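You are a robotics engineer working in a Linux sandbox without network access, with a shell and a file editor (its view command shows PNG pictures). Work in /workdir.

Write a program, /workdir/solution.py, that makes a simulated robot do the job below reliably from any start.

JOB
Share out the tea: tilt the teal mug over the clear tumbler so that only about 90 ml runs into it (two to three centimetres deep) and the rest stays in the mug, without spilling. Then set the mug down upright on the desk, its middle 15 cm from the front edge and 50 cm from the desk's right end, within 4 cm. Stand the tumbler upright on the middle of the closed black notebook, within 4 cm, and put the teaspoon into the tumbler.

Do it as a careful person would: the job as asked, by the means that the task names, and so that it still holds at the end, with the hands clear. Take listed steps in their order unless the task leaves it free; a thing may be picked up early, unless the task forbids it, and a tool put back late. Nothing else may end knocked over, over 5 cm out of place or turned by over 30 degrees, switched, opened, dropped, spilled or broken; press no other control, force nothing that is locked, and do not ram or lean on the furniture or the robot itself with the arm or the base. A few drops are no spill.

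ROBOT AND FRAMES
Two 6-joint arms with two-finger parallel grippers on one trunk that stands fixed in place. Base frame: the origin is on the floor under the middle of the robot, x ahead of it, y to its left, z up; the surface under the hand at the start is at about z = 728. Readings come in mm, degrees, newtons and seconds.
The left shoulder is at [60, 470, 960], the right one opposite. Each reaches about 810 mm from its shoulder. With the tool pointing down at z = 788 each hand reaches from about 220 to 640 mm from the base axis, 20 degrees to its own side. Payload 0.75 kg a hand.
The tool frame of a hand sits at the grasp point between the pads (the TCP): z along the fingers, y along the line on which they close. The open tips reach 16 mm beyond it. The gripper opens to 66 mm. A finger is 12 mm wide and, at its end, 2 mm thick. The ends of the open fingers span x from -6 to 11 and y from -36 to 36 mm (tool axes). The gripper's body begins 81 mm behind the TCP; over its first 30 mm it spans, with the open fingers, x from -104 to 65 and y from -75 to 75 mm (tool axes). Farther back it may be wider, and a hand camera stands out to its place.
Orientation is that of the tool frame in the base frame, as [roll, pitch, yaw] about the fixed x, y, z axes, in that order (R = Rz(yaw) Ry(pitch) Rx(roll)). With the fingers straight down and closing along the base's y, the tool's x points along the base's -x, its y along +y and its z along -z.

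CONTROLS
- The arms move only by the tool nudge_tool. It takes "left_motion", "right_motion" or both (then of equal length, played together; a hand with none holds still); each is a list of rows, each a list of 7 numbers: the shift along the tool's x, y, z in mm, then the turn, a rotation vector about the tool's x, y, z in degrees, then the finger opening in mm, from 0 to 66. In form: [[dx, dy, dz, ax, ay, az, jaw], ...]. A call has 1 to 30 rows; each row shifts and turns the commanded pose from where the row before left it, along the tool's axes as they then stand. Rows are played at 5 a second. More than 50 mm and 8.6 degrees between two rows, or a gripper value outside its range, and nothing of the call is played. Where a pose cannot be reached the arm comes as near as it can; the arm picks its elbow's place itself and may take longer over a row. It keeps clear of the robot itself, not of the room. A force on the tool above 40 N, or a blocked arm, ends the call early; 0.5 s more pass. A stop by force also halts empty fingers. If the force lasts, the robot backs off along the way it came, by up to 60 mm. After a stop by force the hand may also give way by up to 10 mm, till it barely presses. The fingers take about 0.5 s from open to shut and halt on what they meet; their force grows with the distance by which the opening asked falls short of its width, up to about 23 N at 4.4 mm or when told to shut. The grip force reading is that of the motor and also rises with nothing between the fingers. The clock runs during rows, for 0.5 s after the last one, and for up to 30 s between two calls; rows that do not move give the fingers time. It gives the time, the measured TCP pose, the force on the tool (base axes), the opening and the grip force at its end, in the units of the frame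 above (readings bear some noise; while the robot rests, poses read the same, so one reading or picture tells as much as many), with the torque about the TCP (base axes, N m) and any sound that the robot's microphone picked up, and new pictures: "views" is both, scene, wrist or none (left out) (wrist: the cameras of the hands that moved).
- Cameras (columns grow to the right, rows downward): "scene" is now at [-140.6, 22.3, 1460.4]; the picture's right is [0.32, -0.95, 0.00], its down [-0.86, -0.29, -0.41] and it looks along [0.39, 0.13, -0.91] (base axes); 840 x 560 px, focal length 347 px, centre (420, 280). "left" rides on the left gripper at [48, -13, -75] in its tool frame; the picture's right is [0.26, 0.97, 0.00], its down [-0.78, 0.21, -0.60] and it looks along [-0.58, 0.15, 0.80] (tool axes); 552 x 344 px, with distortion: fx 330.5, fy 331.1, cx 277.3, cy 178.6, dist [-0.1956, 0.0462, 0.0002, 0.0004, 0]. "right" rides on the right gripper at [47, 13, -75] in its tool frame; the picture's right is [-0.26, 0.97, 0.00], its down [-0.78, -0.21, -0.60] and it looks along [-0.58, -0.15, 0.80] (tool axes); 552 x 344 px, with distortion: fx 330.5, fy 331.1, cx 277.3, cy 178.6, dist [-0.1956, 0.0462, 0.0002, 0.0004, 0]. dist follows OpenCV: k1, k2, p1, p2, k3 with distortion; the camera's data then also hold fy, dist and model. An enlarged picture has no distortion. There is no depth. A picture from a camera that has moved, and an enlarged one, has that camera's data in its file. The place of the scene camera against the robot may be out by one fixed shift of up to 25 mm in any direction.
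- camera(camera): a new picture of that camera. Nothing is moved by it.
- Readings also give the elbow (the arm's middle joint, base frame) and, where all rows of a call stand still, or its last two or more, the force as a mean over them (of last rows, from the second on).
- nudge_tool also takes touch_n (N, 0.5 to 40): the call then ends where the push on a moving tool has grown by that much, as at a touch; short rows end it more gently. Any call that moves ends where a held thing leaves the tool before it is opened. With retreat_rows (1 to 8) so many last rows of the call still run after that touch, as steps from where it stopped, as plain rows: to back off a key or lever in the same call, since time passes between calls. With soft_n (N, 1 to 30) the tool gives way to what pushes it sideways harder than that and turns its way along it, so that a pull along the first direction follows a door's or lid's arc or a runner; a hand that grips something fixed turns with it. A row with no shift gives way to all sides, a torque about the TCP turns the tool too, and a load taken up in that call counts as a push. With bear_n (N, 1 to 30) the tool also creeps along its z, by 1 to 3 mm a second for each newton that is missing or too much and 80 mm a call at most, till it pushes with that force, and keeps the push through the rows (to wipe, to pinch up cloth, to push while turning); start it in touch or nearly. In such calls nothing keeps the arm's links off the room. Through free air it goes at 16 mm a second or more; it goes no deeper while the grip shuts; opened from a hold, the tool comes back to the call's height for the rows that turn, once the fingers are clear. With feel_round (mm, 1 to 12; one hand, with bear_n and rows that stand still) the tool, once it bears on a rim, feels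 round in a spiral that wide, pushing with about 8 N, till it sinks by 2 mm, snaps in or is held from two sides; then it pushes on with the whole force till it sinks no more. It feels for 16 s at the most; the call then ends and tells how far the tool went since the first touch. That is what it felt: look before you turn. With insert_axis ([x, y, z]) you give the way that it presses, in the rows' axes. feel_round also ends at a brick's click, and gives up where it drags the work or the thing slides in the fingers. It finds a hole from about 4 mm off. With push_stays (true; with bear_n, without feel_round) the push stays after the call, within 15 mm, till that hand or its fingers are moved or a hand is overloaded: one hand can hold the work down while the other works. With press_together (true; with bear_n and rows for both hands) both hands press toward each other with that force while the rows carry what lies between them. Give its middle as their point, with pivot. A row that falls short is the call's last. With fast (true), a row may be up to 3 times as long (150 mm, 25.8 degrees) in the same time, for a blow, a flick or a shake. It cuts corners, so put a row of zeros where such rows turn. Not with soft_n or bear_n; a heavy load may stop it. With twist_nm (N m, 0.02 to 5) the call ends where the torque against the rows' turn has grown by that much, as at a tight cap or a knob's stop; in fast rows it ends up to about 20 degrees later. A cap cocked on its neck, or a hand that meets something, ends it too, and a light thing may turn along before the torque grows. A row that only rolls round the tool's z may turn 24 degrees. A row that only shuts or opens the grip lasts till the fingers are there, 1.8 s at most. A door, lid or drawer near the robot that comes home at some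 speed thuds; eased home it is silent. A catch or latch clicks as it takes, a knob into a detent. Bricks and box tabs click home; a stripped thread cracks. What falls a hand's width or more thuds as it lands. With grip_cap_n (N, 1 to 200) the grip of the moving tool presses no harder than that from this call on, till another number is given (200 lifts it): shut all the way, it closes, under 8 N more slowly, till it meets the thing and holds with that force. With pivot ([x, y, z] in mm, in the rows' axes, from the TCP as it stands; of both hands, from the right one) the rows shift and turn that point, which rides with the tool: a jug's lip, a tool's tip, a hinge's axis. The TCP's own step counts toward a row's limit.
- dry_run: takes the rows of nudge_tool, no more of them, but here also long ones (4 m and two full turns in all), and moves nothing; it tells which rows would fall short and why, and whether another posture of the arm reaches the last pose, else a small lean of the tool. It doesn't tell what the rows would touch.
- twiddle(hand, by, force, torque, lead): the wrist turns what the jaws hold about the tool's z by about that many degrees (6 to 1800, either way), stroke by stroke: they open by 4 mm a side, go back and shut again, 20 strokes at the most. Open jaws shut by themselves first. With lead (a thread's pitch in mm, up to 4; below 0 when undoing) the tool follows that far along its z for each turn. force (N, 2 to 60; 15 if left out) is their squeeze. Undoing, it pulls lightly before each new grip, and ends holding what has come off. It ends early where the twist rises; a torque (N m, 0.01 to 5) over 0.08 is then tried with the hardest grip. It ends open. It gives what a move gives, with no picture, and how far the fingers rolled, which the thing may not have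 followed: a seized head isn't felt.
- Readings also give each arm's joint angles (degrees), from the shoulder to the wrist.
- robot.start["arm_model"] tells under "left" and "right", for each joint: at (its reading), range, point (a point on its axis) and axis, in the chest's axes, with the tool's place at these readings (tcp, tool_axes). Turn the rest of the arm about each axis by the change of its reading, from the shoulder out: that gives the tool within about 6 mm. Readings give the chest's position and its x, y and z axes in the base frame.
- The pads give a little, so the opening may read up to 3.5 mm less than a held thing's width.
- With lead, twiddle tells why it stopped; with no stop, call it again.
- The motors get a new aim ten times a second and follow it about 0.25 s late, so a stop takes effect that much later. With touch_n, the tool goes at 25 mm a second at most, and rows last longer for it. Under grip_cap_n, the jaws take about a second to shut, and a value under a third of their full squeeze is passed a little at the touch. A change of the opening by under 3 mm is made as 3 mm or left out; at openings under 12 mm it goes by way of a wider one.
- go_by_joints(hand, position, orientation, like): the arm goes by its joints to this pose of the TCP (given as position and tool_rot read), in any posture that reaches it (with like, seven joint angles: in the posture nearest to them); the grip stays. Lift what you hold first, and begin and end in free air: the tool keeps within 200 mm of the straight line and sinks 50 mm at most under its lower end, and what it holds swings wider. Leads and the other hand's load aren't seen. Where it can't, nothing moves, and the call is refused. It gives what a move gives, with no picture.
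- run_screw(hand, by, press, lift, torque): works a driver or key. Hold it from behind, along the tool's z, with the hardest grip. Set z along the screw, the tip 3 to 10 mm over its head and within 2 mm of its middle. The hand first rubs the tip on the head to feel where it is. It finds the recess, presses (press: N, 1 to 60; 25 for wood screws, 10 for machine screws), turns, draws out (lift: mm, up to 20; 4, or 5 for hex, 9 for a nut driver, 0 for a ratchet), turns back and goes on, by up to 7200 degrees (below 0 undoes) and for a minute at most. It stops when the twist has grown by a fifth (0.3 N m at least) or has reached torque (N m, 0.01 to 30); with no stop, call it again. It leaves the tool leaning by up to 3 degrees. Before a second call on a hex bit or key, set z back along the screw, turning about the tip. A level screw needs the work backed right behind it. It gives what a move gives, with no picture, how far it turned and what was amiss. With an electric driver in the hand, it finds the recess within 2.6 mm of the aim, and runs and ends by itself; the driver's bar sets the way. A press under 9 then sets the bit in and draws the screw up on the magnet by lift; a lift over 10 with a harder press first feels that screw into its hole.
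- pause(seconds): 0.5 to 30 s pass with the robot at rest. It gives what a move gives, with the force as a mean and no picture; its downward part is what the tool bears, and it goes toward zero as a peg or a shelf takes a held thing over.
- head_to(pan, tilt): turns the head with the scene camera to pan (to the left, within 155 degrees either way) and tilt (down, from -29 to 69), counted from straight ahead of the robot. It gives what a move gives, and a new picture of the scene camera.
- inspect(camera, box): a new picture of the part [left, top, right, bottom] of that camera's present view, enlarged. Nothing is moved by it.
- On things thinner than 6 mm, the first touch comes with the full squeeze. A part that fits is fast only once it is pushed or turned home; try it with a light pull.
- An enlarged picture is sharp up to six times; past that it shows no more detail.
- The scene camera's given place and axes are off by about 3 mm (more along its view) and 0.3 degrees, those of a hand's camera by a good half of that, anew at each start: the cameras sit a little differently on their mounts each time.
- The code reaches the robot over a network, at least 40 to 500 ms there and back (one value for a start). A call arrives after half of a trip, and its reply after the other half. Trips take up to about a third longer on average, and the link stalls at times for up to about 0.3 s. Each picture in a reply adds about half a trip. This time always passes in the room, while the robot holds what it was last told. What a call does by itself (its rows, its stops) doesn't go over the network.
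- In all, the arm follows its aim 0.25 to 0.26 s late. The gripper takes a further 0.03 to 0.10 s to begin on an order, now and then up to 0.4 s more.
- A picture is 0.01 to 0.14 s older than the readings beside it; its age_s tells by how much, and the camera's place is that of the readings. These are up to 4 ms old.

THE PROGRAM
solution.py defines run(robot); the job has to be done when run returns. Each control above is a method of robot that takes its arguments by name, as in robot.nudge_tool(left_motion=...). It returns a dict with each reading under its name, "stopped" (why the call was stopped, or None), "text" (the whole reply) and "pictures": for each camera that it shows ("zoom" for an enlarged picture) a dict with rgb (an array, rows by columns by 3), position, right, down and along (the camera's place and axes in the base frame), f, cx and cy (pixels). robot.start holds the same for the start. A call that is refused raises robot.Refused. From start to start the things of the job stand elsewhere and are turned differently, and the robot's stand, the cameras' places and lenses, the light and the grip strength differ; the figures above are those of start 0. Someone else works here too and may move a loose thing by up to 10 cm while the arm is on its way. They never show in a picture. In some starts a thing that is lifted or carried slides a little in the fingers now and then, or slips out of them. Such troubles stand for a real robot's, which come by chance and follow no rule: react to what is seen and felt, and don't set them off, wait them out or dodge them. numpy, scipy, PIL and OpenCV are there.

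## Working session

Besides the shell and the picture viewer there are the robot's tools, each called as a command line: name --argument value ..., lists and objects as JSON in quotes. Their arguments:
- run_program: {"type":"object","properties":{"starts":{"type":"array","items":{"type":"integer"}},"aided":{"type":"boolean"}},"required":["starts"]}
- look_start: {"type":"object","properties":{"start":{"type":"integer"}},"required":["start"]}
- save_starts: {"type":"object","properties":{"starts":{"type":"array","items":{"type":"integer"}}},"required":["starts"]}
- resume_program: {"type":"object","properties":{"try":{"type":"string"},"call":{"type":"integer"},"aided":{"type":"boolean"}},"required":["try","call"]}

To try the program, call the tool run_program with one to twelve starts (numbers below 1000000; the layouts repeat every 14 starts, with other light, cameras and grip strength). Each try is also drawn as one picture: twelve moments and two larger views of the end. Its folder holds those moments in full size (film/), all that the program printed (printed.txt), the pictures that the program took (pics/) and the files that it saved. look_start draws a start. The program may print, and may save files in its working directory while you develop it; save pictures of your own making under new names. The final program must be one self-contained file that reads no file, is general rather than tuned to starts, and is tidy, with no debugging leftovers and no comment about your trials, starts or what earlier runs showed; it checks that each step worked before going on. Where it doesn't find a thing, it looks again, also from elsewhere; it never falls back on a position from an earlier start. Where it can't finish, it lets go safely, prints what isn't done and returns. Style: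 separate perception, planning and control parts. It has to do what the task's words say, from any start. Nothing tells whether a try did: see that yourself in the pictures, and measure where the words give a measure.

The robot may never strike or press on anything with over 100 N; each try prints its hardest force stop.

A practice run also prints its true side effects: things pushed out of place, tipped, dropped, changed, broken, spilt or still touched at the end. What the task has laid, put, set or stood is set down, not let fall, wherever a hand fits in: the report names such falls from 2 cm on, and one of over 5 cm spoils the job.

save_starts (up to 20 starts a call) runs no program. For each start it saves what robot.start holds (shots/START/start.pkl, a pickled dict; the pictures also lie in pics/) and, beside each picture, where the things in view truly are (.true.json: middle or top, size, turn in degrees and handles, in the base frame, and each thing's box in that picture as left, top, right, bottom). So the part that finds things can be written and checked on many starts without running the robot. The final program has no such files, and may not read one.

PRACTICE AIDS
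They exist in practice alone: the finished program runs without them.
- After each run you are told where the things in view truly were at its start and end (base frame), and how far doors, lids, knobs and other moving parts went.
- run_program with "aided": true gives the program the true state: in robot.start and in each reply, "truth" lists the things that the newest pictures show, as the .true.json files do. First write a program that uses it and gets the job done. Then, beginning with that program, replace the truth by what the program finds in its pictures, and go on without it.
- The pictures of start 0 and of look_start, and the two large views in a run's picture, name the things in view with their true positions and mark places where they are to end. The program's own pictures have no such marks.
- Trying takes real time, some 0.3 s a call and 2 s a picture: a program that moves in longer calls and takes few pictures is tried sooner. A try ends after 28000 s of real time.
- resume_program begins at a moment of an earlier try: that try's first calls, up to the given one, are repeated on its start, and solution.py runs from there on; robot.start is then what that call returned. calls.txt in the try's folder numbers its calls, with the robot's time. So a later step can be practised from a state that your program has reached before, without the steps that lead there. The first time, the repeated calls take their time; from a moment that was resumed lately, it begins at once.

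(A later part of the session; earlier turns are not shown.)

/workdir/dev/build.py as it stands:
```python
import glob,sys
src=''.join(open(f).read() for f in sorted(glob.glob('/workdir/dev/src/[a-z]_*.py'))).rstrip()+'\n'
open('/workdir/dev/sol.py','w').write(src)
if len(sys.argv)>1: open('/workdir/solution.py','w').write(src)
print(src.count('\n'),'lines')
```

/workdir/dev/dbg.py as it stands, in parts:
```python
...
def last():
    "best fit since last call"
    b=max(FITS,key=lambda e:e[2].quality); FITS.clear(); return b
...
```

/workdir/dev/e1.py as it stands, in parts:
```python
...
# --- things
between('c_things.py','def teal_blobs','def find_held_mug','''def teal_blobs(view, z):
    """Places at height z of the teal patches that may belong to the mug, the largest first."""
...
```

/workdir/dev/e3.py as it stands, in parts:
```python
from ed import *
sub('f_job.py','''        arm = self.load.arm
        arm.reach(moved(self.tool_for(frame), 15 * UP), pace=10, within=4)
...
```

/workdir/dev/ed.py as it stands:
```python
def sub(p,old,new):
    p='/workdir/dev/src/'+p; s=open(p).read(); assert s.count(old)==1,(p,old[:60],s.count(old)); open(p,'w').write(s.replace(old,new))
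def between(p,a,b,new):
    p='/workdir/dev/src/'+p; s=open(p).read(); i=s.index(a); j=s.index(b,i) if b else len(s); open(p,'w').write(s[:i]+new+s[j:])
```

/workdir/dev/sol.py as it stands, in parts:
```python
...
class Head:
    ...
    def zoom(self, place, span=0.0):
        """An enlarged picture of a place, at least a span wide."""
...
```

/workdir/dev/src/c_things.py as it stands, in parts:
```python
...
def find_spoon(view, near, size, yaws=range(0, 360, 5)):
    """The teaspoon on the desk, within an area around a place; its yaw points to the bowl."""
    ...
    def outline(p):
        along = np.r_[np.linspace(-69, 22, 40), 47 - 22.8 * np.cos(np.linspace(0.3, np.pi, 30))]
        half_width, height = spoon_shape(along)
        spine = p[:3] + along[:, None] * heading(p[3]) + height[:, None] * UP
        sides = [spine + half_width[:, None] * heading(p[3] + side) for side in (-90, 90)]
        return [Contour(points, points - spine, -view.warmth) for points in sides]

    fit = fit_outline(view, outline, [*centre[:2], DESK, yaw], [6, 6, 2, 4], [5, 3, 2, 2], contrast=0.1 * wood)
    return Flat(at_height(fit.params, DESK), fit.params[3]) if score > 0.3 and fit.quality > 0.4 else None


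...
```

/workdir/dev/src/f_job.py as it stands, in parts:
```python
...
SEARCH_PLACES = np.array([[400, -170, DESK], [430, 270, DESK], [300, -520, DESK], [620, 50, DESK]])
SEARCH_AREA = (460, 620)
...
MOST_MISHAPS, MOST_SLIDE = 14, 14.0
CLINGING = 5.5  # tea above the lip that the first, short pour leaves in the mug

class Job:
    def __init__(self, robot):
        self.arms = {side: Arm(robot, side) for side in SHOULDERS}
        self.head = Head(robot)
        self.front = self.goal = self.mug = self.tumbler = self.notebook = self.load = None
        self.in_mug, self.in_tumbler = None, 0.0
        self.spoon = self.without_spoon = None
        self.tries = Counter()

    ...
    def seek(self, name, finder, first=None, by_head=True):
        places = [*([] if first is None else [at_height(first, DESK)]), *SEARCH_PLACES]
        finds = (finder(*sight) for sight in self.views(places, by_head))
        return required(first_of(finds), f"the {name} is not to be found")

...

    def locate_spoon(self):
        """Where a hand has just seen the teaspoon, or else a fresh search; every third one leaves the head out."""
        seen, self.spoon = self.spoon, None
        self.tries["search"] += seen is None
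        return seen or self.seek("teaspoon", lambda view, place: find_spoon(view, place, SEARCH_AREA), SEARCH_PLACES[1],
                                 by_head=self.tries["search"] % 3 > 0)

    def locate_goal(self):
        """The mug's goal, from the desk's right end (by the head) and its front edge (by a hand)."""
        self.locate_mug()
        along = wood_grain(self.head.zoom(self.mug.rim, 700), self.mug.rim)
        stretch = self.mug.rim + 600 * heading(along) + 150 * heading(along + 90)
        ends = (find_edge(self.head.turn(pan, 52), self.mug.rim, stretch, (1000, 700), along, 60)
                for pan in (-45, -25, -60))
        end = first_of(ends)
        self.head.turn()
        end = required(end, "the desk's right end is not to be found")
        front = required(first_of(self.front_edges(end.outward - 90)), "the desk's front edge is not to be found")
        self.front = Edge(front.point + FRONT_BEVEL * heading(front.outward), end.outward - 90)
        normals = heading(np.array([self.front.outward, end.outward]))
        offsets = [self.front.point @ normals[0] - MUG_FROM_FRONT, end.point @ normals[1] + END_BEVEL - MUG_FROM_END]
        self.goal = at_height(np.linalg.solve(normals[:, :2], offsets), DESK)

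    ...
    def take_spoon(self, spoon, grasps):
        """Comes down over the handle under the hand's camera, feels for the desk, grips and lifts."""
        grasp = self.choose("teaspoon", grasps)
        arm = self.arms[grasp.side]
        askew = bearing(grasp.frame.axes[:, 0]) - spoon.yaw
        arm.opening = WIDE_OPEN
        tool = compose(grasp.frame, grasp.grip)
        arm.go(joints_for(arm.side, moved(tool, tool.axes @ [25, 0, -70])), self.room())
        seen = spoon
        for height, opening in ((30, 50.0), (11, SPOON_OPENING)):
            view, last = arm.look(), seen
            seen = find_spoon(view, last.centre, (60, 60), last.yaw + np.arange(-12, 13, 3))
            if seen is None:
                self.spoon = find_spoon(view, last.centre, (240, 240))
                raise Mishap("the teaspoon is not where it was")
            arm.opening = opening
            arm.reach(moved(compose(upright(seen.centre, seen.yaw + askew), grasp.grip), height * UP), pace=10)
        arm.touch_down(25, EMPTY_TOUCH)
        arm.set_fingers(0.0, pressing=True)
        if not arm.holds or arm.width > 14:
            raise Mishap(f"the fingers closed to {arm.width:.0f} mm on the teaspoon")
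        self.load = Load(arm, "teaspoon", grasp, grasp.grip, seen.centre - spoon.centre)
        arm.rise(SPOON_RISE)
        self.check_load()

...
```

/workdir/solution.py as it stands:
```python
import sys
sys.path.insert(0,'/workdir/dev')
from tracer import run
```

View /tmp/a.png

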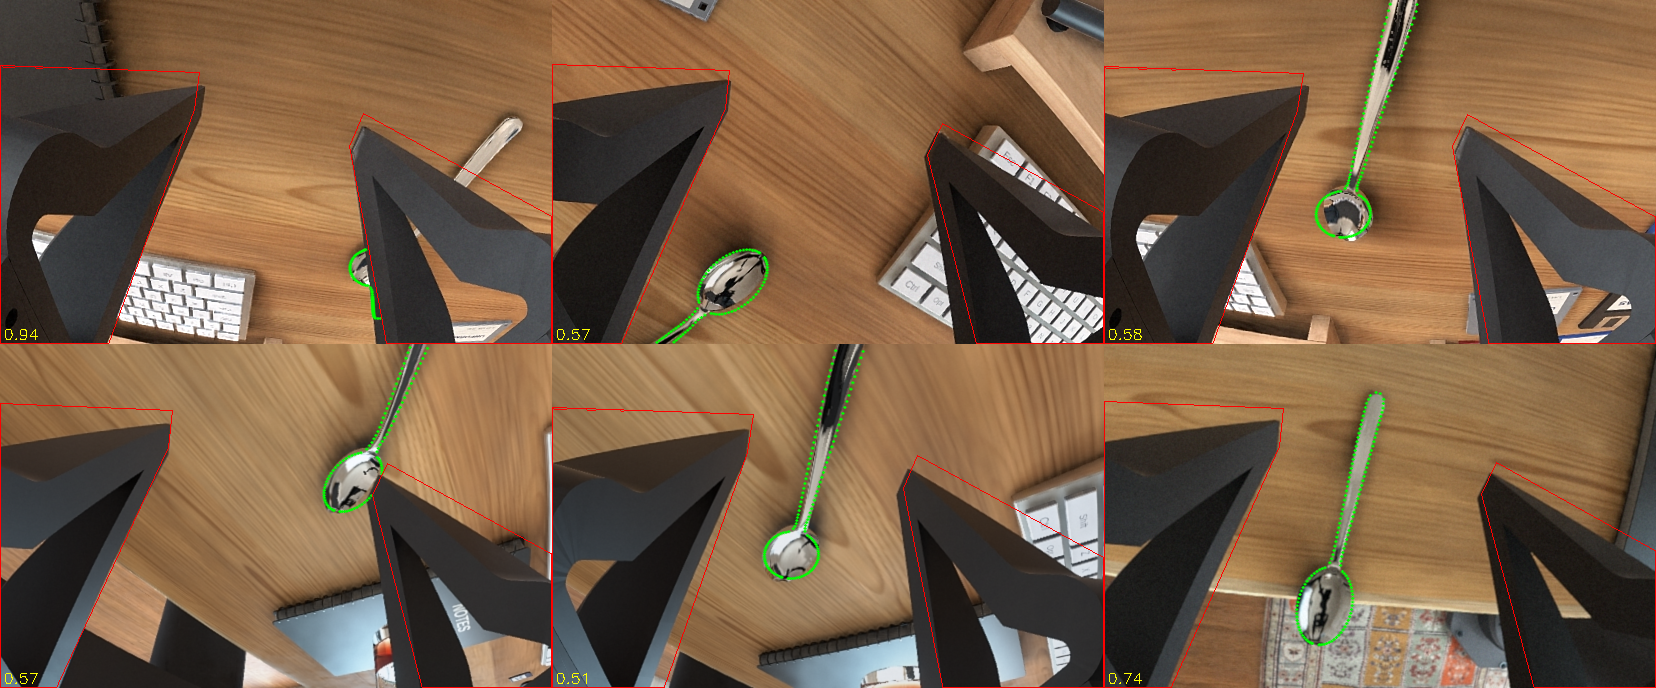

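```bash
cd /workdir/dev; python - <<'E'
from ed import *
sub('c_things.py','if score > 0.3 and fit.quality > 0.4 else None','if score > max(0.3, 0.78 - fit.quality) else None')
between('f_job.py','    def locate_spoon(self):','    def locate_goal','''    def locate_spoon(self):
        """The teaspoon about where a hand has glimpsed it, or else by a search; every third one leaves the head out."""
        glimpse, self.glimpse = self.glimpse, None
        if glimpse:
            return find_spoon(self.head.zoom(glimpse.centre, 700), glimpse.centre, (280, 280)) or glimpse
        self.tries["search"] += 1
        return self.seek("teaspoon", lambda view, place: find_spoon(view, place, SEARCH_AREA), SEARCH_PLACES[1],
                         by_head=self.tries["search"] % 3 > 0)

''')
sub('f_job.py','self.spoon = self.without_spoon = None','self.glimpse = self.without_spoon = None')
sub('f_job.py','self.spoon = find_spoon(view, last.centre, (240, 240))','self.glimpse = find_spoon(view, last.centre, (240, 240))')
E
python build.py; cat t29.py; grep -A3 "row 13" ../runs/027_start113/log.txt | cut -c1-200;  grep -B3 "row 13" ../runs/027_start113/log.txt | head -4| cut -c1-200
```

```text
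1695 lines
from dbg import *
import re
for f in sorted(glob.glob('/workdir/runs/02*/log.txt')):
    run=f.split('/')[-2]; C,V=trace(run); mug=None; sight=None; ch=None; pour=None; pre=None; lastm=None
    for l in open(f):
        m=re.search(r'tea_in_mug: ([\d.]+)',l)
        if m: mug=float(m[1])
        m=re.search(r'choose mug \d+ (\w+) face (\S+) lean (\S+)',l)
        if m: ch=m[3]
        m=re.search(r'\[(\d+)\] find_held_mug: rim\[(.*?)\] tilt ([\d.]+)@(\S+) .*q=([\d.]+)',l)
        if m: sight=(float(m[3]),truth(C,int(m[1]),'mug')['tilt'],m[5],int(m[1]))
        m=re.search(r'\[(\d+)\] r n=(\d+) at',l)
        if m and int(m[2])>13 and sight and 0<int(m[1])-sight[3]<6 and sight[0]>25 and pour is None: pour=(int(m[2]),sight)
        m=re.search(r'tea_in_tumbler: ([\d.]+)',l)
        if m:
            print(run,'lean',ch,'mug %.0f'%mug,'start %.1f'%(tilt_holding(mug-(pre or 0))-9),'end %.1f'%tilt_holding(mug-95.5),'rows',pour and pour[0],'sight/true/q',pour and pour[1][:3],'->',m[1]); pour=None; pre=float(m[1])
STOPPED stopped in row 13 (right hand): the held thing left the tool; the commanded pose is now the measured one | 65.0
  [29] r n=22 at [ 463.8 -333.3  881.6] err [  1.   -1.5 -38.3] w=0.0 t=65
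MISHAP in take_vessel the right arm was stopped in row 13 (right hand): the held thing left the tool
MISHAP in share_tea the right arm was stopped in row 13 (right hand): the held thing left the tool
recover [29] mug[480.0, -332.0, 775.0]/66.0/0 tum[395.0, -136.0, 774.0]/73.0/0 not[344.0, 60.0, 734.0]/-81.0/0 tea[392.0, 299.0, 735.0]/-111.0/0
  [30] r n=3 at [ 463.3 -334.4  881.6] err [-1.1 -1.2  0.2] w=31.9 t=66
  [31] r n=5 at [ 464.3 -335.1  921.9] err [ 1.  -0.7  3.9] w=31.9 t=68
  [26] find_rim: rim[ 430.4 -315.   826.1] tilt 2.2@-58 h78 q=0.75 pic=26
  [27] r n=4 at [ 463.3 -331.4  799.7] err [ 0.  -0.3 -0.1] w=40.1 t=60
  [28] r n=3 at [ 462.8 -331.8  799.2] err [-1.2 -0.4 -0.2] w=6.2 t=61
STOPPED stopped in row 13 (right hand): the held thing left the tool; the commanded pose is now the measured one | 65.0
```

```bash
cd /workdir/dev; python t29.py | cut -c1-140; sed -n '/^take_vessel/,/MISHAP/p' ../runs/027_start113/log.txt | head -14 | cut -c1-150; grep -h -A12 "choose mug" ../runs/02[2-7]*/log.txt | grep -o "choose mug.*\| n=3 at.* w=[0-9]\.[0-9]" | sed 's/n=3 at.*w=/w=/' | tr '\n' ' '
```

```text
020_start10 lean 10 mug 152 start 44.3 end 71.1 rows 23 sight/true/q (44.1, 45, '0.83') -> 78.8
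020_start11 lean 10 mug 138 start 46.6 end 74.3 rows 23 sight/true/q (46.4, 47, '0.77') -> 75.1
020_start11 lean 10 mug 138 start 60.6 end 74.3 rows 17 sight/true/q (60.5, 61, '0.70') -> 99.1
020_start12 lean -10 mug 145 start 45.4 end 72.7 rows 23 sight/true/q (45.4, 46, '0.81') -> 85.4
020_start13 lean 10 mug 151 start 44.4 end 71.2 rows 23 sight/true/q (44.2, 44, '0.94') -> 87.6
020_start4 lean 10 mug 139 start 46.4 end 74.1 rows 23 sight/true/q (46.2, 47, '0.77') -> 97.0
020_start6 lean 10 mug 151 start 44.4 end 71.3 rows 17 sight/true/q (44.3, 44, '0.81') -> 80.5
021_start14 lean 10 mug 129 start 48.1 end 76.7 rows 24 sight/true/q (47.9, 48, '0.82') -> 93.6
021_start15 lean 10 mug 129 start 48.1 end 76.7 rows 24 sight/true/q (48.1, 49, '0.87') -> 58.3
021_start15 lean 10 mug 129 start 59.0 end 76.7 rows 19 sight/true/q (58.8, 59, '0.87') -> 92.0
021_start16 lean 10 mug 124 start 49.1 end 78.2 rows 24 sight/true/q (49.2, 49, '0.81') -> 92.3
021_start17 lean -10 mug 132 start 47.6 end 75.9 rows 24 sight/true/q (47.4, 47, '0.83') -> 94.3
021_start19 lean 10 mug 120 start 49.6 end 79.1 rows 24 sight/true/q (49.5, 50, '0.87') -> 86.7
021_start21 lean 10 mug 129 start 48.2 end 76.8 rows 24 sight/true/q (48.5, 49, '0.79') -> 92.8
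022_start22 lean 12 mug 149 start 44.8 end 71.8 rows 23 sight/true/q (44.3, 45, '0.85') -> 77.7
022_start23 lean 12 mug 147 start 45.1 end 72.2 rows 23 sight/true/q (44.5, 45, '0.81') -> 89.8
022_start28 lean 12 mug 132 start 47.7 end 76.0 rows 24 sight/true/q (47.5, 48, '0.94') -> 80.6
022_start31 lean -12 mug 113 start 51.0 end 81.5 rows 25 sight/true/q (50.8, 51, '0.88') -> 94.9
022_start32 lean 12 mug 154 start 43.8 end 70.5 rows 23 sight/true/q (43.3, 44, '0.75') -> 96.2
022_start33 lean 12 mug 137 start 46.8 end 74.7 rows 24 sight/true/q (46.0, 46, '0.85') -> 63.3
022_start33 lean 12 mug 137 start 58.4 end 74.7 rows 19 sight/true/q (58.4, 59, '0.88') -> 99.1
022_start35 lean -0 mug 154 start 43.9 end 70.5 rows 23 sight/true/q (44.0, 44, '0.79') -> 83.5
027_start108 lean 12 mug 132 start 47.6 end 76.0 rows 24 sight/true/q (47.8, 48, '0.84') -> 98.9
027_start109 lean 12 mug 132 start 47.5 end 75.8 rows 24 sight/true/q (47.1, 47, '0.82') -> 80.0
027_start110 lean -12 mug 113 start 51.0 end 81.6 rows 25 sight/true/q (50.9, 51, '0.86') -> 87.8
027_start111 lean 12 mug 148 start 44.9 end 72.0 rows 23 sight/true/q (45.3, 46, '0.95') -> 87.0
027_start112 lean 12 mug 121 start 49.5 end 79.0 rows 24 sight/true/q (49.6, 50, '0.90') -> 93.7
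027_start113 lean 12 mug 142 start 46.0 end 73.5 rows 23 sight/true/q (46.2, 47, '0.85') -> 94.7
027_start118 lean 12 mug 116 start 50.4 end 80.5 rows 25 sight/true/q (50.5, 51, '0.79') -> 88.1
027_start119 lean 12 mug 110 start 51.3 end 82.3 rows 25 sight/true/q (51.5, 52, '0.80') -> 87.5
027_start120 lean 12 mug 144 start 45.5 end 72.8 rows 23 sight/true/q (45.2, 46, '0.86') -> 80.0
027_start121 lean 12 mug 138 start 46.7 end 74.5 rows 24 sight/true/q (46.9, 47, '0.86') -> 86.4
take_vessel [19] mug[431.0, -298.0, 775.0]/80.0/0 tum[395.0, -136.0, 774.0]/73.0/0 not[344.0, 60.0, 734.0]/-81.0/0 tea[392.0, 299.0, 735.0]/-111.0/0
  choose mug 36 right face -32 lean 12
  [20] r n=20 at [ 389.8 -368.7  974.6] err [ 0.1  1.4 -4. ] w=40.1 t=48
  [21] r n=20 at [ 460.  -326.6  883. ] err [-0.7  0.6  0.3] w=40.1 t=53
  [22] find_rim: rim[ 428.1 -312.3  825.2] tilt 2.6@-31 h78 q=0.76 pic=22
  [23] r n=7 at [ 459.6 -329.8  848.9] err [-1.3 -1.4 -0.3] w=40.1 t=55
  [24] find_rim: rim[ 429.4 -314.   825.7] tilt 2.7@-41 h78 q=0.78 pic=24
  [25] r n=6 at [ 461.9 -329.4  819.2] err [-0.3  0.7  1.5] w=40.1 t=58
  [26] find_rim: rim[ 430.4 -315.   826.1] tilt 2.2@-58 h78 q=0.75 pic=26
  [27] r n=4 at [ 463.3 -331.4  799.7] err [ 0.  -0.3 -0.1] w=40.1 t=60
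  [28] r n=3 at [ 462.8 -331.8  799.2] err [-1.2 -0.4 -0.2] w=6.2 t=61
STOPPED stopped in row 13 (right hand): the held thing left the tool; the commanded pose is now the measured one | 65.0
  [29] r n=22 at [ 463.8 -333.3  881.6] err [  1.   -1.5 -38.3] w=0.0 t=65
MISHAP in take_vessel the right arm was stopped in row 13 (right hand): the held thing left the tool
choose mug 36 right face -120 lean 12  w=6.2 choose mug 36 right face 109 lean 12  w=6.8 choose mug 36 right face -23 lean 12  w=6.4 choose mug 28 right face -113 lean -12  w=3.9 choose mug 36 right face 177 lean 12  w=7.0 choose mug 36 right face -26 lean 12  w=6.9 choose mug 36 right face 55 lean -0  w=5.2 choose mug 10 right face -16 lean -0  w=3.9 choose mug 36 right face 28 lean 12  w=7.3 choose mug 36 right face -7 lean 12  w=6.6 choose mug 34 right face -10 lean -12  w=5.0 choose mug 36 right face -28 lean 12  w=6.0 choose mug 36 right face -23 lean 12  w=6.8 choose mug 36 right face -32 lean 12  w=6.2 choose mug 36 right face -47 lean 12  w=6.5 choose mug 36 right face 94 lean 12  w=5.9 choose mug 36 right face 55 lean 12  w=4.8 choose mug 36 right face -120 lean 12  w=6.1 choose mug 36 right face 112 lean 12  w=5.9 
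```

```bash
cd /workdir/dev; sed -i 's/^CLINGING = 5.5 /CLINGING = 4.0 /' src/f_job.py; python build.py
```

```text
1695 lines
```

run_program --starts '[135,149,163,177,191,205]' --aided true

```text
start 135: the program ran to its end; ended at 349 s after 192 calls; force stops 0; side effects: none; picture: runs/028_start135/film.png
truly, at the start (base frame, mm): mug middle [297.0, -211.0, 775.0], turned 42.0 degrees; tumbler middle [433.0, -158.0, 774.0], turned 177.0 degrees; desk front top [378.0, -95.0, 728.0], turned -135.0 degrees; notebook middle [483.0, 35.0, 734.0], turned 38.0 degrees; teaspoon middle [639.0, 270.0, 735.0], turned 128.0 degrees; memory card middle [444.0, -257.0, 729.0], turned -123.0 degrees; enter key middle [513.0, -243.0, 736.0], slid to -0.0 (shut 0.0, open 2.0); keypad point key middle [525.0, -230.0, 736.0], slid to -0.0 (shut 0.0, open 2.0)
truly, at the end (base frame, mm): mug middle [276.0, -229.0, 775.0], turned 56.0 degrees; tumbler middle [494.0, 32.0, 787.0], turned 147.0 degrees; desk front top [378.0, -95.0, 728.0], turned -135.0 degrees; notebook middle [483.0, 35.0, 734.0], turned 38.0 degrees; teaspoon middle [499.0, 21.0, 808.0], turned 103.0 degrees; right speaker power switch middle [344.0, -603.0, 1109.0], turned to -11.0 degrees (shut -11.0, open 11.0); monitor mix knob middle [420.0, -550.0, 848.0], turned to 135.0 degrees (shut 0.0, open 270.0); input two gain knob middle [436.0, -538.0, 849.0], turned to 0.0 degrees (shut 0.0, open 270.0); main volume knob middle [362.0, -590.0, 842.0], turned to 45.0 degrees (shut 0.0, open 270.0); headphone volume knob middle [338.0, -607.0, 849.0], turned to 0.0 degrees (shut 0.0, open 270.0); input one gain knob middle [471.0, -514.0, 849.0], turned to 0.0 degrees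 (shut 0.0, open 270.0); input one release tab middle [489.0, -503.0, 857.0], turned to -0.0 degrees (shut 0.0, open 30.0); headphone plug middle [344.0, -615.0, 822.0], turned -145.0 degrees; monitor power button middle [535.0, -415.0, 868.0], slid to -0.0 (shut 0.0, open 2.0); right mouse button middle [396.0, -481.0, 762.0], slid to -0.0 (shut 0.0, open 1.0); scroll wheel middle [409.0, -473.0, 760.0], turned to 0.0 degrees (shut 0.0, open 360.0)
truly, parts that move: enter key slides from 0 (shut) to 2 (open) mm: -0 at the start, -0 to -0 on the way, -0 at the end; keypad point key slides from 0 (shut) to 2 (open) mm: -0 at the start, -0 to -0 on the way, -0 at the end; monitor mix knob turns from 0 (shut) to 270 (open) degrees: 135 at the start, 135 to 135 on the way, 135 at the end; input two gain knob turns from 0 (shut) to 270 (open) degrees: 0 at the start, 0 to 0 on the way, 0 at the end; main volume knob turns from 0 (shut) to 270 (open) degrees: 45 at the start, 45 to 45 on the way, 45 at the end; headphone volume knob turns from 0 (shut) to 270 (open) degrees: 0 at the start, 0 to 0 on the way, 0 at the end; right mouse button slides from 0 (shut) to 1 (open) mm: -0 at the start, -0 to -0 on the way, -0 at the end; left mouse button slides from 0 (shut) to 1 (open) mm: -0 at the start, -0 to -0 on the way, -0 at the end
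The tumbler holds 89 ml.
The job is done.

start 149: the program ran to its end; ended at 495 s after 275 calls; force stops 0; side effects: none; picture: runs/028_start149/film.png
truly, at the start (base frame, mm): mug middle [297.0, -211.0, 775.0], turned 41.0 degrees; tumbler middle [433.0, -158.0, 774.0], turned 177.0 degrees; desk front top [378.0, -95.0, 728.0], turned -135.0 degrees; notebook middle [483.0, 35.0, 734.0], turned 38.0 degrees; teaspoon middle [639.0, 270.0, 735.0], turned 128.0 degrees; memory card middle [444.0, -257.0, 729.0], turned -123.0 degrees; enter key middle [513.0, -243.0, 736.0], slid to -0.0 (shut 0.0, open 2.0); keypad point key middle [525.0, -230.0, 736.0], slid to -0.0 (shut 0.0, open 2.0); keypad equals key middle [526.0, -256.0, 738.0], slid to -0.0 (shut 0.0, open 2.0); keypad three key middle [538.0, -243.0, 738.0], slid to -0.0 (shut 0.0, open 2.0); keypad zero key middle [543.0, -211.0, 736.0], slid to -0.0 (shut 0.0, open 2.0); usb stick middle [500.0, -319.0, 732.0], turned -150.0 degrees; keypad plus key middle [539.0, -269.0, 739.0], slid to -0.0 (shut 0.0, open 2.0); keypad two key middle [550.0, -230.0, 738.0], slid to -0.0 (shut 0.0, open 2.0); keypad six key middle [552.0, -256.0, 739.0], slid to -0.0 (shut 0.0, open 2.0)
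truly, at the end (base frame, mm): mug middle [284.0, -234.0, 775.0], turned -22.0 degrees; tumbler middle [499.0, 30.0, 787.0], turned -162.0 degrees; desk front top [378.0, -95.0, 728.0], turned -135.0 degrees; notebook middle [483.0, 35.0, 734.0], turned 38.0 degrees; teaspoon middle [503.0, 18.0, 808.0], turned 103.0 degrees; monitor mix knob middle [420.0, -550.0, 848.0], turned to 135.0 degrees (shut 0.0, open 270.0); input two gain knob middle [436.0, -539.0, 849.0], turned to 0.0 degrees (shut 0.0, open 270.0); main volume knob middle [362.0, -590.0, 842.0], turned to 45.0 degrees (shut 0.0, open 270.0); headphone volume knob middle [338.0, -607.0, 849.0], turned to 0.0 degrees (shut 0.0, open 270.0); input one gain knob middle [471.0, -514.0, 849.0], turned to 0.0 degrees (shut 0.0, open 270.0); headphone plug middle [344.0, -615.0, 822.0], turned -145.0 degrees; monitor power button middle [535.0, -415.0, 868.0], slid to -0.0 (shut 0.0, open 2.0); right mouse button middle [396.0, -481.0, 762.0], slid to -0.0 (shut 0.0, open 1.0); studio speaker middle [498.0, -669.0, 1082.0], turned -145.0 degrees; scroll wheel middle [409.0, -473.0, 760.0], turned to 0.0 degrees (shut 0.0, open 360.0); left mouse button middle [422.0, -465.0, 762.0], slid to -0.0 (shut 0.0, open 1.0)
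truly, parts that move: enter key slides from 0 (shut) to 2 (open) mm: -0 at the start, -0 to -0 on the way, -0 at the end; keypad point key slides from 0 (shut) to 2 (open) mm: -0 at the start, -0 to -0 on the way, -0 at the end; keypad equals key slides from 0 (shut) to 2 (open) mm: -0 at the start, -0 to -0 on the way, -0 at the end; keypad three key slides from 0 (shut) to 2 (open) mm: -0 at the start, -0 to -0 on the way, -0 at the end; keypad zero key slides from 0 (shut) to 2 (open) mm: -0 at the start, -0 to -0 on the way, -0 at the end; keypad plus key slides from 0 (shut) to 2 (open) mm: -0 at the start, -0 to -0 on the way, -0 at the end; keypad two key slides from 0 (shut) to 2 (open) mm: -0 at the start, -0 to -0 on the way, -0 at the end; keypad six key slides from 0 (shut) to 2 (open) mm: -0 at the start, -0 to -0 on the way, -0 at the end
While sharing the tea: the mug is not to be seen where the hand should have it.
While sharing the tea: the mug is not to be seen where the hand should have it.
The tumbler holds 89 ml.
The job is done.

start 163: the program ran to its end; ended at 289 s after 181 calls; force stops 0; side effects: none; picture: runs/028_start163/film.png
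truly, at the start (base frame, mm): mug middle [297.0, -211.0, 775.0], turned 41.0 degrees; tumbler middle [433.0, -158.0, 774.0], turned 177.0 degrees; desk front top [378.0, -95.0, 728.0], turned -135.0 degrees; notebook middle [483.0, 35.0, 734.0], turned 38.0 degrees; teaspoon middle [639.0, 270.0, 735.0], turned 128.0 degrees; memory card middle [444.0, -257.0, 729.0], turned -123.0 degrees; enter key middle [513.0, -243.0, 736.0], slid to -0.0 (shut 0.0, open 2.0); keypad point key middle [525.0, -230.0, 736.0], slid to -0.0 (shut 0.0, open 2.0); keypad equals key middle [526.0, -256.0, 738.0], slid to -0.0 (shut 0.0, open 2.0); usb stick middle [500.0, -319.0, 732.0], turned -150.0 degrees; input one gain knob middle [471.0, -514.0, 849.0], turned to 0.0 degrees (shut 0.0, open 270.0); input two release tab middle [453.0, -527.0, 857.0], turned to -0.0 degrees (shut 0.0, open 30.0); keypad three key middle [538.0, -243.0, 738.0], slid to -0.0 (shut 0.0, open 2.0); keypad plus key middle [539.0, -269.0, 739.0], slid to -0.0 (shut 0.0, open 2.0); keypad zero key middle [543.0, -211.0, 736.0], slid to -0.0 (shut 0.0, open 2.0); keypad two key middle [550.0, -230.0, 738.0], slid to -0.0 (shut 0.0, open 2.0)
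truly, at the end (base frame, mm): mug middle [285.0, -232.0, 775.0], turned 17.0 degrees; tumbler middle [504.0, 35.0, 787.0], turned -169.0 degrees; desk front top [378.0, -95.0, 728.0], turned -135.0 degrees; notebook middle [483.0, 35.0, 734.0], turned 38.0 degrees; teaspoon middle [508.0, 22.0, 809.0], turned 93.0 degrees; right speaker power switch middle [344.0, -603.0, 1109.0], turned to -11.0 degrees (shut -11.0, open 11.0); monitor mix knob middle [420.0, -550.0, 848.0], turned to 135.0 degrees (shut 0.0, open 270.0); input two gain knob middle [436.0, -539.0, 849.0], turned to 0.0 degrees (shut 0.0, open 270.0); main volume knob middle [362.0, -590.0, 842.0], turned to 45.0 degrees (shut 0.0, open 270.0); headphone volume knob middle [338.0, -607.0, 849.0], turned to 0.0 degrees (shut 0.0, open 270.0); input one gain knob middle [471.0, -514.0, 849.0], turned to 0.0 degrees (shut 0.0, open 270.0); headphone plug middle [344.0, -615.0, 822.0], turned -145.0 degrees; monitor power button middle [535.0, -415.0, 868.0], slid to -0.0 (shut 0.0, open 2.0); right mouse button middle [396.0, -481.0, 762.0], slid to -0.0 (shut 0.0, open 1.0); scroll wheel middle [409.0, -473.0, 760.0], turned to 0.0 degrees (shut 0.0, open 360.0); studio speaker middle [498.0, -669.0, 1082.0], turned -145.0 degrees
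truly, parts that move: enter key slides from 0 (shut) to 2 (open) mm: -0 at the start, -0 to -0 on the way, -0 at the end; keypad point key slides from 0 (shut) to 2 (open) mm: -0 at the start, -0 to -0 on the way, -0 at the end; keypad equals key slides from 0 (shut) to 2 (open) mm: -0 at the start, -0 to -0 on the way, -0 at the end; input one gain knob turns from 0 (shut) to 270 (open) degrees: 0 at the start, 0 to 0 on the way, 0 at the end; input two release tab turns from 0 (shut) to 30 (open) degrees: -0 at the start, -0 to -0 on the way, -0 at the end; keypad three key slides from 0 (shut) to 2 (open) mm: -0 at the start, -0 to -0 on the way, -0 at the end; keypad plus key slides from 0 (shut) to 2 (open) mm: -0 at the start, -0 to -0 on the way, -0 at the end; keypad zero key slides from 0 (shut) to 2 (open) mm: -0 at the start, -0 to -0 on the way, -0 at the end
The tumbler holds 84 ml.
The job is done.

start 177: the program ran to its end; ended at 310 s after 184 calls; force stops 0; side effects: none; picture: runs/028_start177/film.png
truly, at the start (base frame, mm): mug middle [297.0, -211.0, 775.0], turned 42.0 degrees; tumbler middle [433.0, -158.0, 774.0], turned 177.0 degrees; desk front top [378.0, -95.0, 728.0], turned -135.0 degrees; notebook middle [483.0, 35.0, 734.0], turned 38.0 degrees; teaspoon middle [639.0, 270.0, 735.0], turned 128.0 degrees; memory card middle [444.0, -257.0, 729.0], turned -123.0 degrees; enter key middle [513.0, -243.0, 736.0], slid to -0.0 (shut 0.0, open 2.0); keypad point key middle [525.0, -230.0, 736.0], slid to -0.0 (shut 0.0, open 2.0); keypad equals key middle [526.0, -256.0, 738.0], slid to -0.0 (shut 0.0, open 2.0); keypad three key middle [538.0, -243.0, 738.0], slid to -0.0 (shut 0.0, open 2.0); keypad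 zero key middle [543.0, -211.0, 736.0], slid to -0.0 (shut 0.0, open 2.0); usb stick middle [500.0, -319.0, 732.0], turned -150.0 degrees
truly, at the end (base frame, mm): mug middle [277.0, -228.0, 775.0], turned 36.0 degrees; tumbler middle [484.0, 31.0, 787.0], turned 135.0 degrees; desk front top [378.0, -95.0, 728.0], turned -135.0 degrees; notebook middle [483.0, 35.0, 734.0], turned 38.0 degrees; teaspoon middle [482.0, 18.0, 808.0], turned 98.0 degrees; monitor mix knob middle [420.0, -550.0, 848.0], turned to 135.0 degrees (shut 0.0, open 270.0); input two gain knob middle [436.0, -538.0, 849.0], turned to 0.0 degrees (shut 0.0, open 270.0); main volume knob middle [362.0, -590.0, 842.0], turned to 45.0 degrees (shut 0.0, open 270.0); headphone volume knob middle [338.0, -607.0, 849.0], turned to 0.0 degrees (shut 0.0, open 270.0); input one gain knob middle [471.0, -514.0, 849.0], turned to 0.0 degrees (shut 0.0, open 270.0); input one release tab middle [489.0, -503.0, 857.0], turned to -0.0 degrees (shut 0.0, open 30.0); headphone plug middle [344.0, -615.0, 822.0], turned -145.0 degrees; monitor power button middle [535.0, -415.0, 868.0], slid to -0.0 (shut 0.0, open 2.0); right mouse button middle [396.0, -481.0, 762.0], slid to -0.0 (shut 0.0, open 1.0); scroll wheel middle [409.0, -473.0, 760.0], turned to 0.0 degrees (shut 0.0, open 360.0); left mouse button middle [422.0, -465.0, 762.0], slid to -0.0 (shut 0.0, open 1.0)
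truly, parts that move: enter key slides from 0 (shut) to 2 (open) mm: -0 at the start, -0 to -0 on the way, -0 at the end; keypad point key slides from 0 (shut) to 2 (open) mm: -0 at the start, -0 to -0 on the way, -0 at the end; keypad equals key slides from 0 (shut) to 2 (open) mm: -0 at the start, -0 to -0 on the way, -0 at the end; keypad three key slides from 0 (shut) to 2 (open) mm: -0 at the start, -0 to -0 on the way, -0 at the end; keypad zero key slides from 0 (shut) to 2 (open) mm: -0 at the start, -0 to -0 on the way, -0 at the end; monitor mix knob turns from 0 (shut) to 270 (open) degrees: 135 at the start, 135 to 135 on the way, 135 at the end; input two release tab turns from 0 (shut) to 30 (open) degrees: -0 at the start, -0 to -0 on the way, -0 at the end; input two gain knob turns from 0 (shut) to 270 (open) degrees: 0 at the start, 0 to 0 on the way, 0 at the end
The tumbler holds 80 ml.
The job is done.

start 191: the program ran to its end; ended at 446 s after 225 calls; force stops 0; side effects: none; picture: runs/028_start191/film.png
truly, at the start (base frame, mm): mug middle [297.0, -211.0, 775.0], turned 42.0 degrees; tumbler middle [433.0, -158.0, 774.0], turned 177.0 degrees; desk front top [378.0, -95.0, 728.0], turned -135.0 degrees; notebook middle [483.0, 35.0, 734.0], turned 38.0 degrees; teaspoon middle [639.0, 270.0, 735.0], turned 128.0 degrees; right speaker power switch middle [344.0, -603.0, 1109.0], turned to -11.0 degrees (shut -11.0, open 11.0); monitor power button middle [535.0, -415.0, 868.0], slid to -0.0 (shut 0.0, open 2.0); memory card middle [444.0, -257.0, 729.0], turned -123.0 degrees
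truly, at the end (base frame, mm): mug middle [278.0, -227.0, 775.0], turned 38.0 degrees; tumbler middle [482.0, 31.0, 787.0], turned -164.0 degrees; desk front top [378.0, -95.0, 728.0], turned -135.0 degrees; notebook middle [483.0, 35.0, 734.0], turned 38.0 degrees; teaspoon middle [488.0, 20.0, 808.0], turned 106.0 degrees; right speaker power switch middle [344.0, -603.0, 1109.0], turned to -11.0 degrees (shut -11.0, open 11.0); monitor mix knob middle [420.0, -550.0, 848.0], turned to 135.0 degrees (shut 0.0, open 270.0); input two gain knob middle [436.0, -538.0, 849.0], turned to 0.0 degrees (shut 0.0, open 270.0); main volume knob middle [362.0, -590.0, 842.0], turned to 45.0 degrees (shut 0.0, open 270.0); headphone volume knob middle [338.0, -607.0, 849.0], turned to 0.0 degrees (shut 0.0, open 270.0); input one gain knob middle [471.0, -514.0, 849.0], turned to 0.0 degrees (shut 0.0, open 270.0); input one release tab middle [489.0, -503.0, 857.0], turned to -0.0 degrees (shut 0.0, open 30.0); headphone plug middle [344.0, -615.0, 822.0], turned -145.0 degrees; monitor power button middle [535.0, -415.0, 868.0], slid to -0.0 (shut 0.0, open 2.0); right mouse button middle [396.0, -481.0, 762.0], slid to -0.0 (shut 0.0, open 1.0); studio speaker middle [498.0, -669.0, 1082.0], turned -145.0 degrees
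truly, parts that move: right speaker power switch turns from -11 (shut) to 11 (open) degrees: -11 at the start, -11 to -11 on the way, -11 at the end; monitor power button slides from 0 (shut) to 2 (open) mm: -0 at the start, -0 to -0 on the way, -0 at the end; monitor mix knob turns from 0 (shut) to 270 (open) degrees: 135 at the start, 135 to 135 on the way, 135 at the end; input two gain knob turns from 0 (shut) to 270 (open) degrees: 0 at the start, 0 to 0 on the way, 0 at the end; main volume knob turns from 0 (shut) to 270 (open) degrees: 45 at the start, 45 to 45 on the way, 45 at the end; headphone volume knob turns from 0 (shut) to 270 (open) degrees: 0 at the start, 0 to 0 on the way, 0 at the end; right mouse button slides from 0 (shut) to 1 (open) mm: -0 at the start, -0 to -0 on the way, -0 at the end; left mouse button slides from 0 (shut) to 1 (open) mm: -0 at the start, -0 to -0 on the way, -0 at the end
The tumbler holds 84 ml.
The job is done.

start 205: the program ran to its end; ended at 371 s after 229 calls; force stops 0; side effects: none; picture: runs/028_start205/film.png
truly, at the start (base frame, mm): mug middle [297.0, -211.0, 775.0], turned 41.0 degrees; tumbler middle [433.0, -158.0, 774.0], turned 177.0 degrees; desk front top [378.0, -95.0, 728.0], turned -135.0 degrees; notebook middle [483.0, 35.0, 734.0], turned 38.0 degrees; teaspoon middle [639.0, 270.0, 735.0], turned 128.0 degrees; monitor power button middle [535.0, -415.0, 868.0], slid to -0.0 (shut 0.0, open 2.0); input two release tab middle [453.0, -527.0, 857.0], turned to -0.0 degrees (shut 0.0, open 30.0); input one gain knob middle [471.0, -514.0, 849.0], turned to 0.0 degrees (shut 0.0, open 270.0); input two gain knob middle [436.0, -539.0, 849.0], turned to 0.0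 degrees (shut 0.0, open 270.0); monitor mix knob middle [420.0, -550.0, 848.0], turned to 135.0 degrees (shut 0.0, open 270.0); memory card middle [444.0, -257.0, 729.0], turned -123.0 degrees; left mouse button middle [422.0, -465.0, 762.0], slid to -0.0 (shut 0.0, open 1.0); wireless mouse middle [394.0, -448.0, 752.0], turned -149.0 degrees; scroll wheel middle [409.0, -473.0, 760.0], turned to 0.0 degrees (shut 0.0, open 360.0); right mouse button middle [396.0, -481.0, 762.0], slid to -0.0 (shut 0.0, open 1.0); usb stick middle [500.0, -319.0, 732.0], turned -150.0 degrees
truly, at the end (base frame, mm): mug middle [278.0, -226.0, 775.0], turned 40.0 degrees; tumbler middle [479.0, 20.0, 787.0], turned -176.0 degrees; desk front top [378.0, -95.0, 728.0], turned -135.0 degrees; notebook middle [483.0, 35.0, 734.0], turned 38.0 degrees; teaspoon middle [477.0, 7.0, 808.0], turned 93.0 degrees; monitor mix knob middle [420.0, -550.0, 848.0], turned to 135.0 degrees (shut 0.0, open 270.0); input two gain knob middle [436.0, -539.0, 849.0], turned to 0.0 degrees (shut 0.0, open 270.0); main volume knob middle [362.0, -590.0, 842.0], turned to 45.0 degrees (shut 0.0, open 270.0); headphone volume knob middle [338.0, -607.0, 849.0], turned to 0.0 degrees (shut 0.0, open 270.0); input one gain knob middle [471.0, -514.0, 849.0], turned to 0.0 degrees (shut 0.0, open 270.0); input one release tab middle [489.0, -503.0, 857.0], turned to -0.0 degrees (shut 0.0, open 30.0); headphone plug middle [344.0, -615.0, 822.0], turned -145.0 degrees; monitor power button middle [535.0, -415.0, 868.0], slid to -0.0 (shut 0.0, open 2.0); right mouse button middle [396.0, -481.0, 762.0], slid to -0.0 (shut 0.0, open 1.0); studio speaker middle [498.0, -669.0, 1082.0], turned -145.0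 degrees; scroll wheel middle [409.0, -473.0, 760.0], turned to 0.0 degrees (shut 0.0, open 360.0)
truly, parts that move: monitor power button slides from 0 (shut) to 2 (open) mm: -0 at the start, -0 to -0 on the way, -0 at the end; input two release tab turns from 0 (shut) to 30 (open) degrees: -0 at the start, -0 to -0 on the way, -0 at the end; input one gain knob turns from 0 (shut) to 270 (open) degrees: 0 at the start, 0 to 0 on the way, 0 at the end; input two gain knob turns from 0 (shut) to 270 (open) degrees: 0 at the start, 0 to 0 on the way, 0 at the end; monitor mix knob turns from 0 (shut) to 270 (open) degrees: 135 at the start, 135 to 135 on the way, 135 at the end; left mouse button slides from 0 (shut) to 1 (open) mm: -0 at the start, -0 to -0 on the way, -0 at the end; scroll wheel turns from 0 (shut) to 360 (open) degrees: 0 at the start, 0 to 0 on the way, 0 at the end; right mouse button slides from 0 (shut) to 1 (open) mm: -0 at the start, -0 to -0 on the way, -0 at the end
The tumbler holds 89 ml.
The job is done.
```

```bash
cd /workdir; ls; cd dev; ls; ls src; wc -l src/*.py; cat margins.py; ls /workdir/tries 2>/dev/null | tail -20
```

```text
dev
pics
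runs
shots
solution.py
start0
__pycache__
build.py
core0.py
data.py
dbg.py
e1.py
e2.py
e3.py
ed.py
exp2.py
exp3.py
exp4.py
exp5.py
exp6.json
exp6.py
fit.py
geom.py
ikpath.py
lastz.py
layouts.pkl
level0.py
level1.py
margins.py
mkheld.py
mknb.py
mknb2.py
mkset.py
mont.py
o1.py
o2.py
ortho0.py
plat0.py
plat1.py
shape0.py
shape1.py
sol.py
src
state2.pkl
stub.py
t1.py
t10.py
t11.py
t12.py
t13.py
t14.py
t15.py
t16.py
t17.py
t18.py
t19.py
t2.py
t20.py
t21.py
t22.py
t23.py
t24.py
t25.py
t26.py
t27.py
t28.py
t29.py
t3.py
t30.py
t31.py
t32.py
t33.py
t34.py
t35.py
t36.py
t37.py
t4.py
t5.py
t6.py
t7.py
t8.py
t9.py
tracer.py
view.py
vol.py
wrist0.py
a_head.py
b_view.py
c_things.py
d_plan.py
e_arm.py
f_job.py
   94 src/a_head.py
  183 src/b_view.py
  380 src/c_things.py
  411 src/d_plan.py
  165 src/e_arm.py
  462 src/f_job.py
 1695 total
import glob,re,sys,collections
Q=collections.defaultdict(list)
for f in sorted(glob.glob(f'/workdir/runs/{sys.argv[1]}*/log.txt')):
    st=f.split('start')[1].split('/')[0]
    for l in open(f):
        m=re.match(r'  \[(\d+)\] (\w+): (.*) q=([\d.]+)(?: m=([-\d.]+))?',l)
        if m: Q[m[2]].append((m[3] in('None','False'),float(m[4]),m[5],st,m[1]))
for k,v in Q.items():
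    ok=sorted((q,st,c) for n,q,mm,st,c in v if not n); bad=sorted(((q,mm,st,c) for n,q,mm,st,c in v if n),key=lambda x:-x[0])
    print(k,len(v),'low:',' '.join(f'{q}@{s}/{c}' for q,s,c in ok[:4]))
    ms=sorted((float(mm),st,c) for n,q,mm,st,c in v if not n and mm)
    if ms: print('     m:',' '.join(f'{q}@{s}/{c}' for q,s,c in ms[:4]))
    if bad: print('     none:',len(bad),' '.join(f'{q},{mm}@{s}/{c}' for q,mm,s,c in bad[:8]))
```

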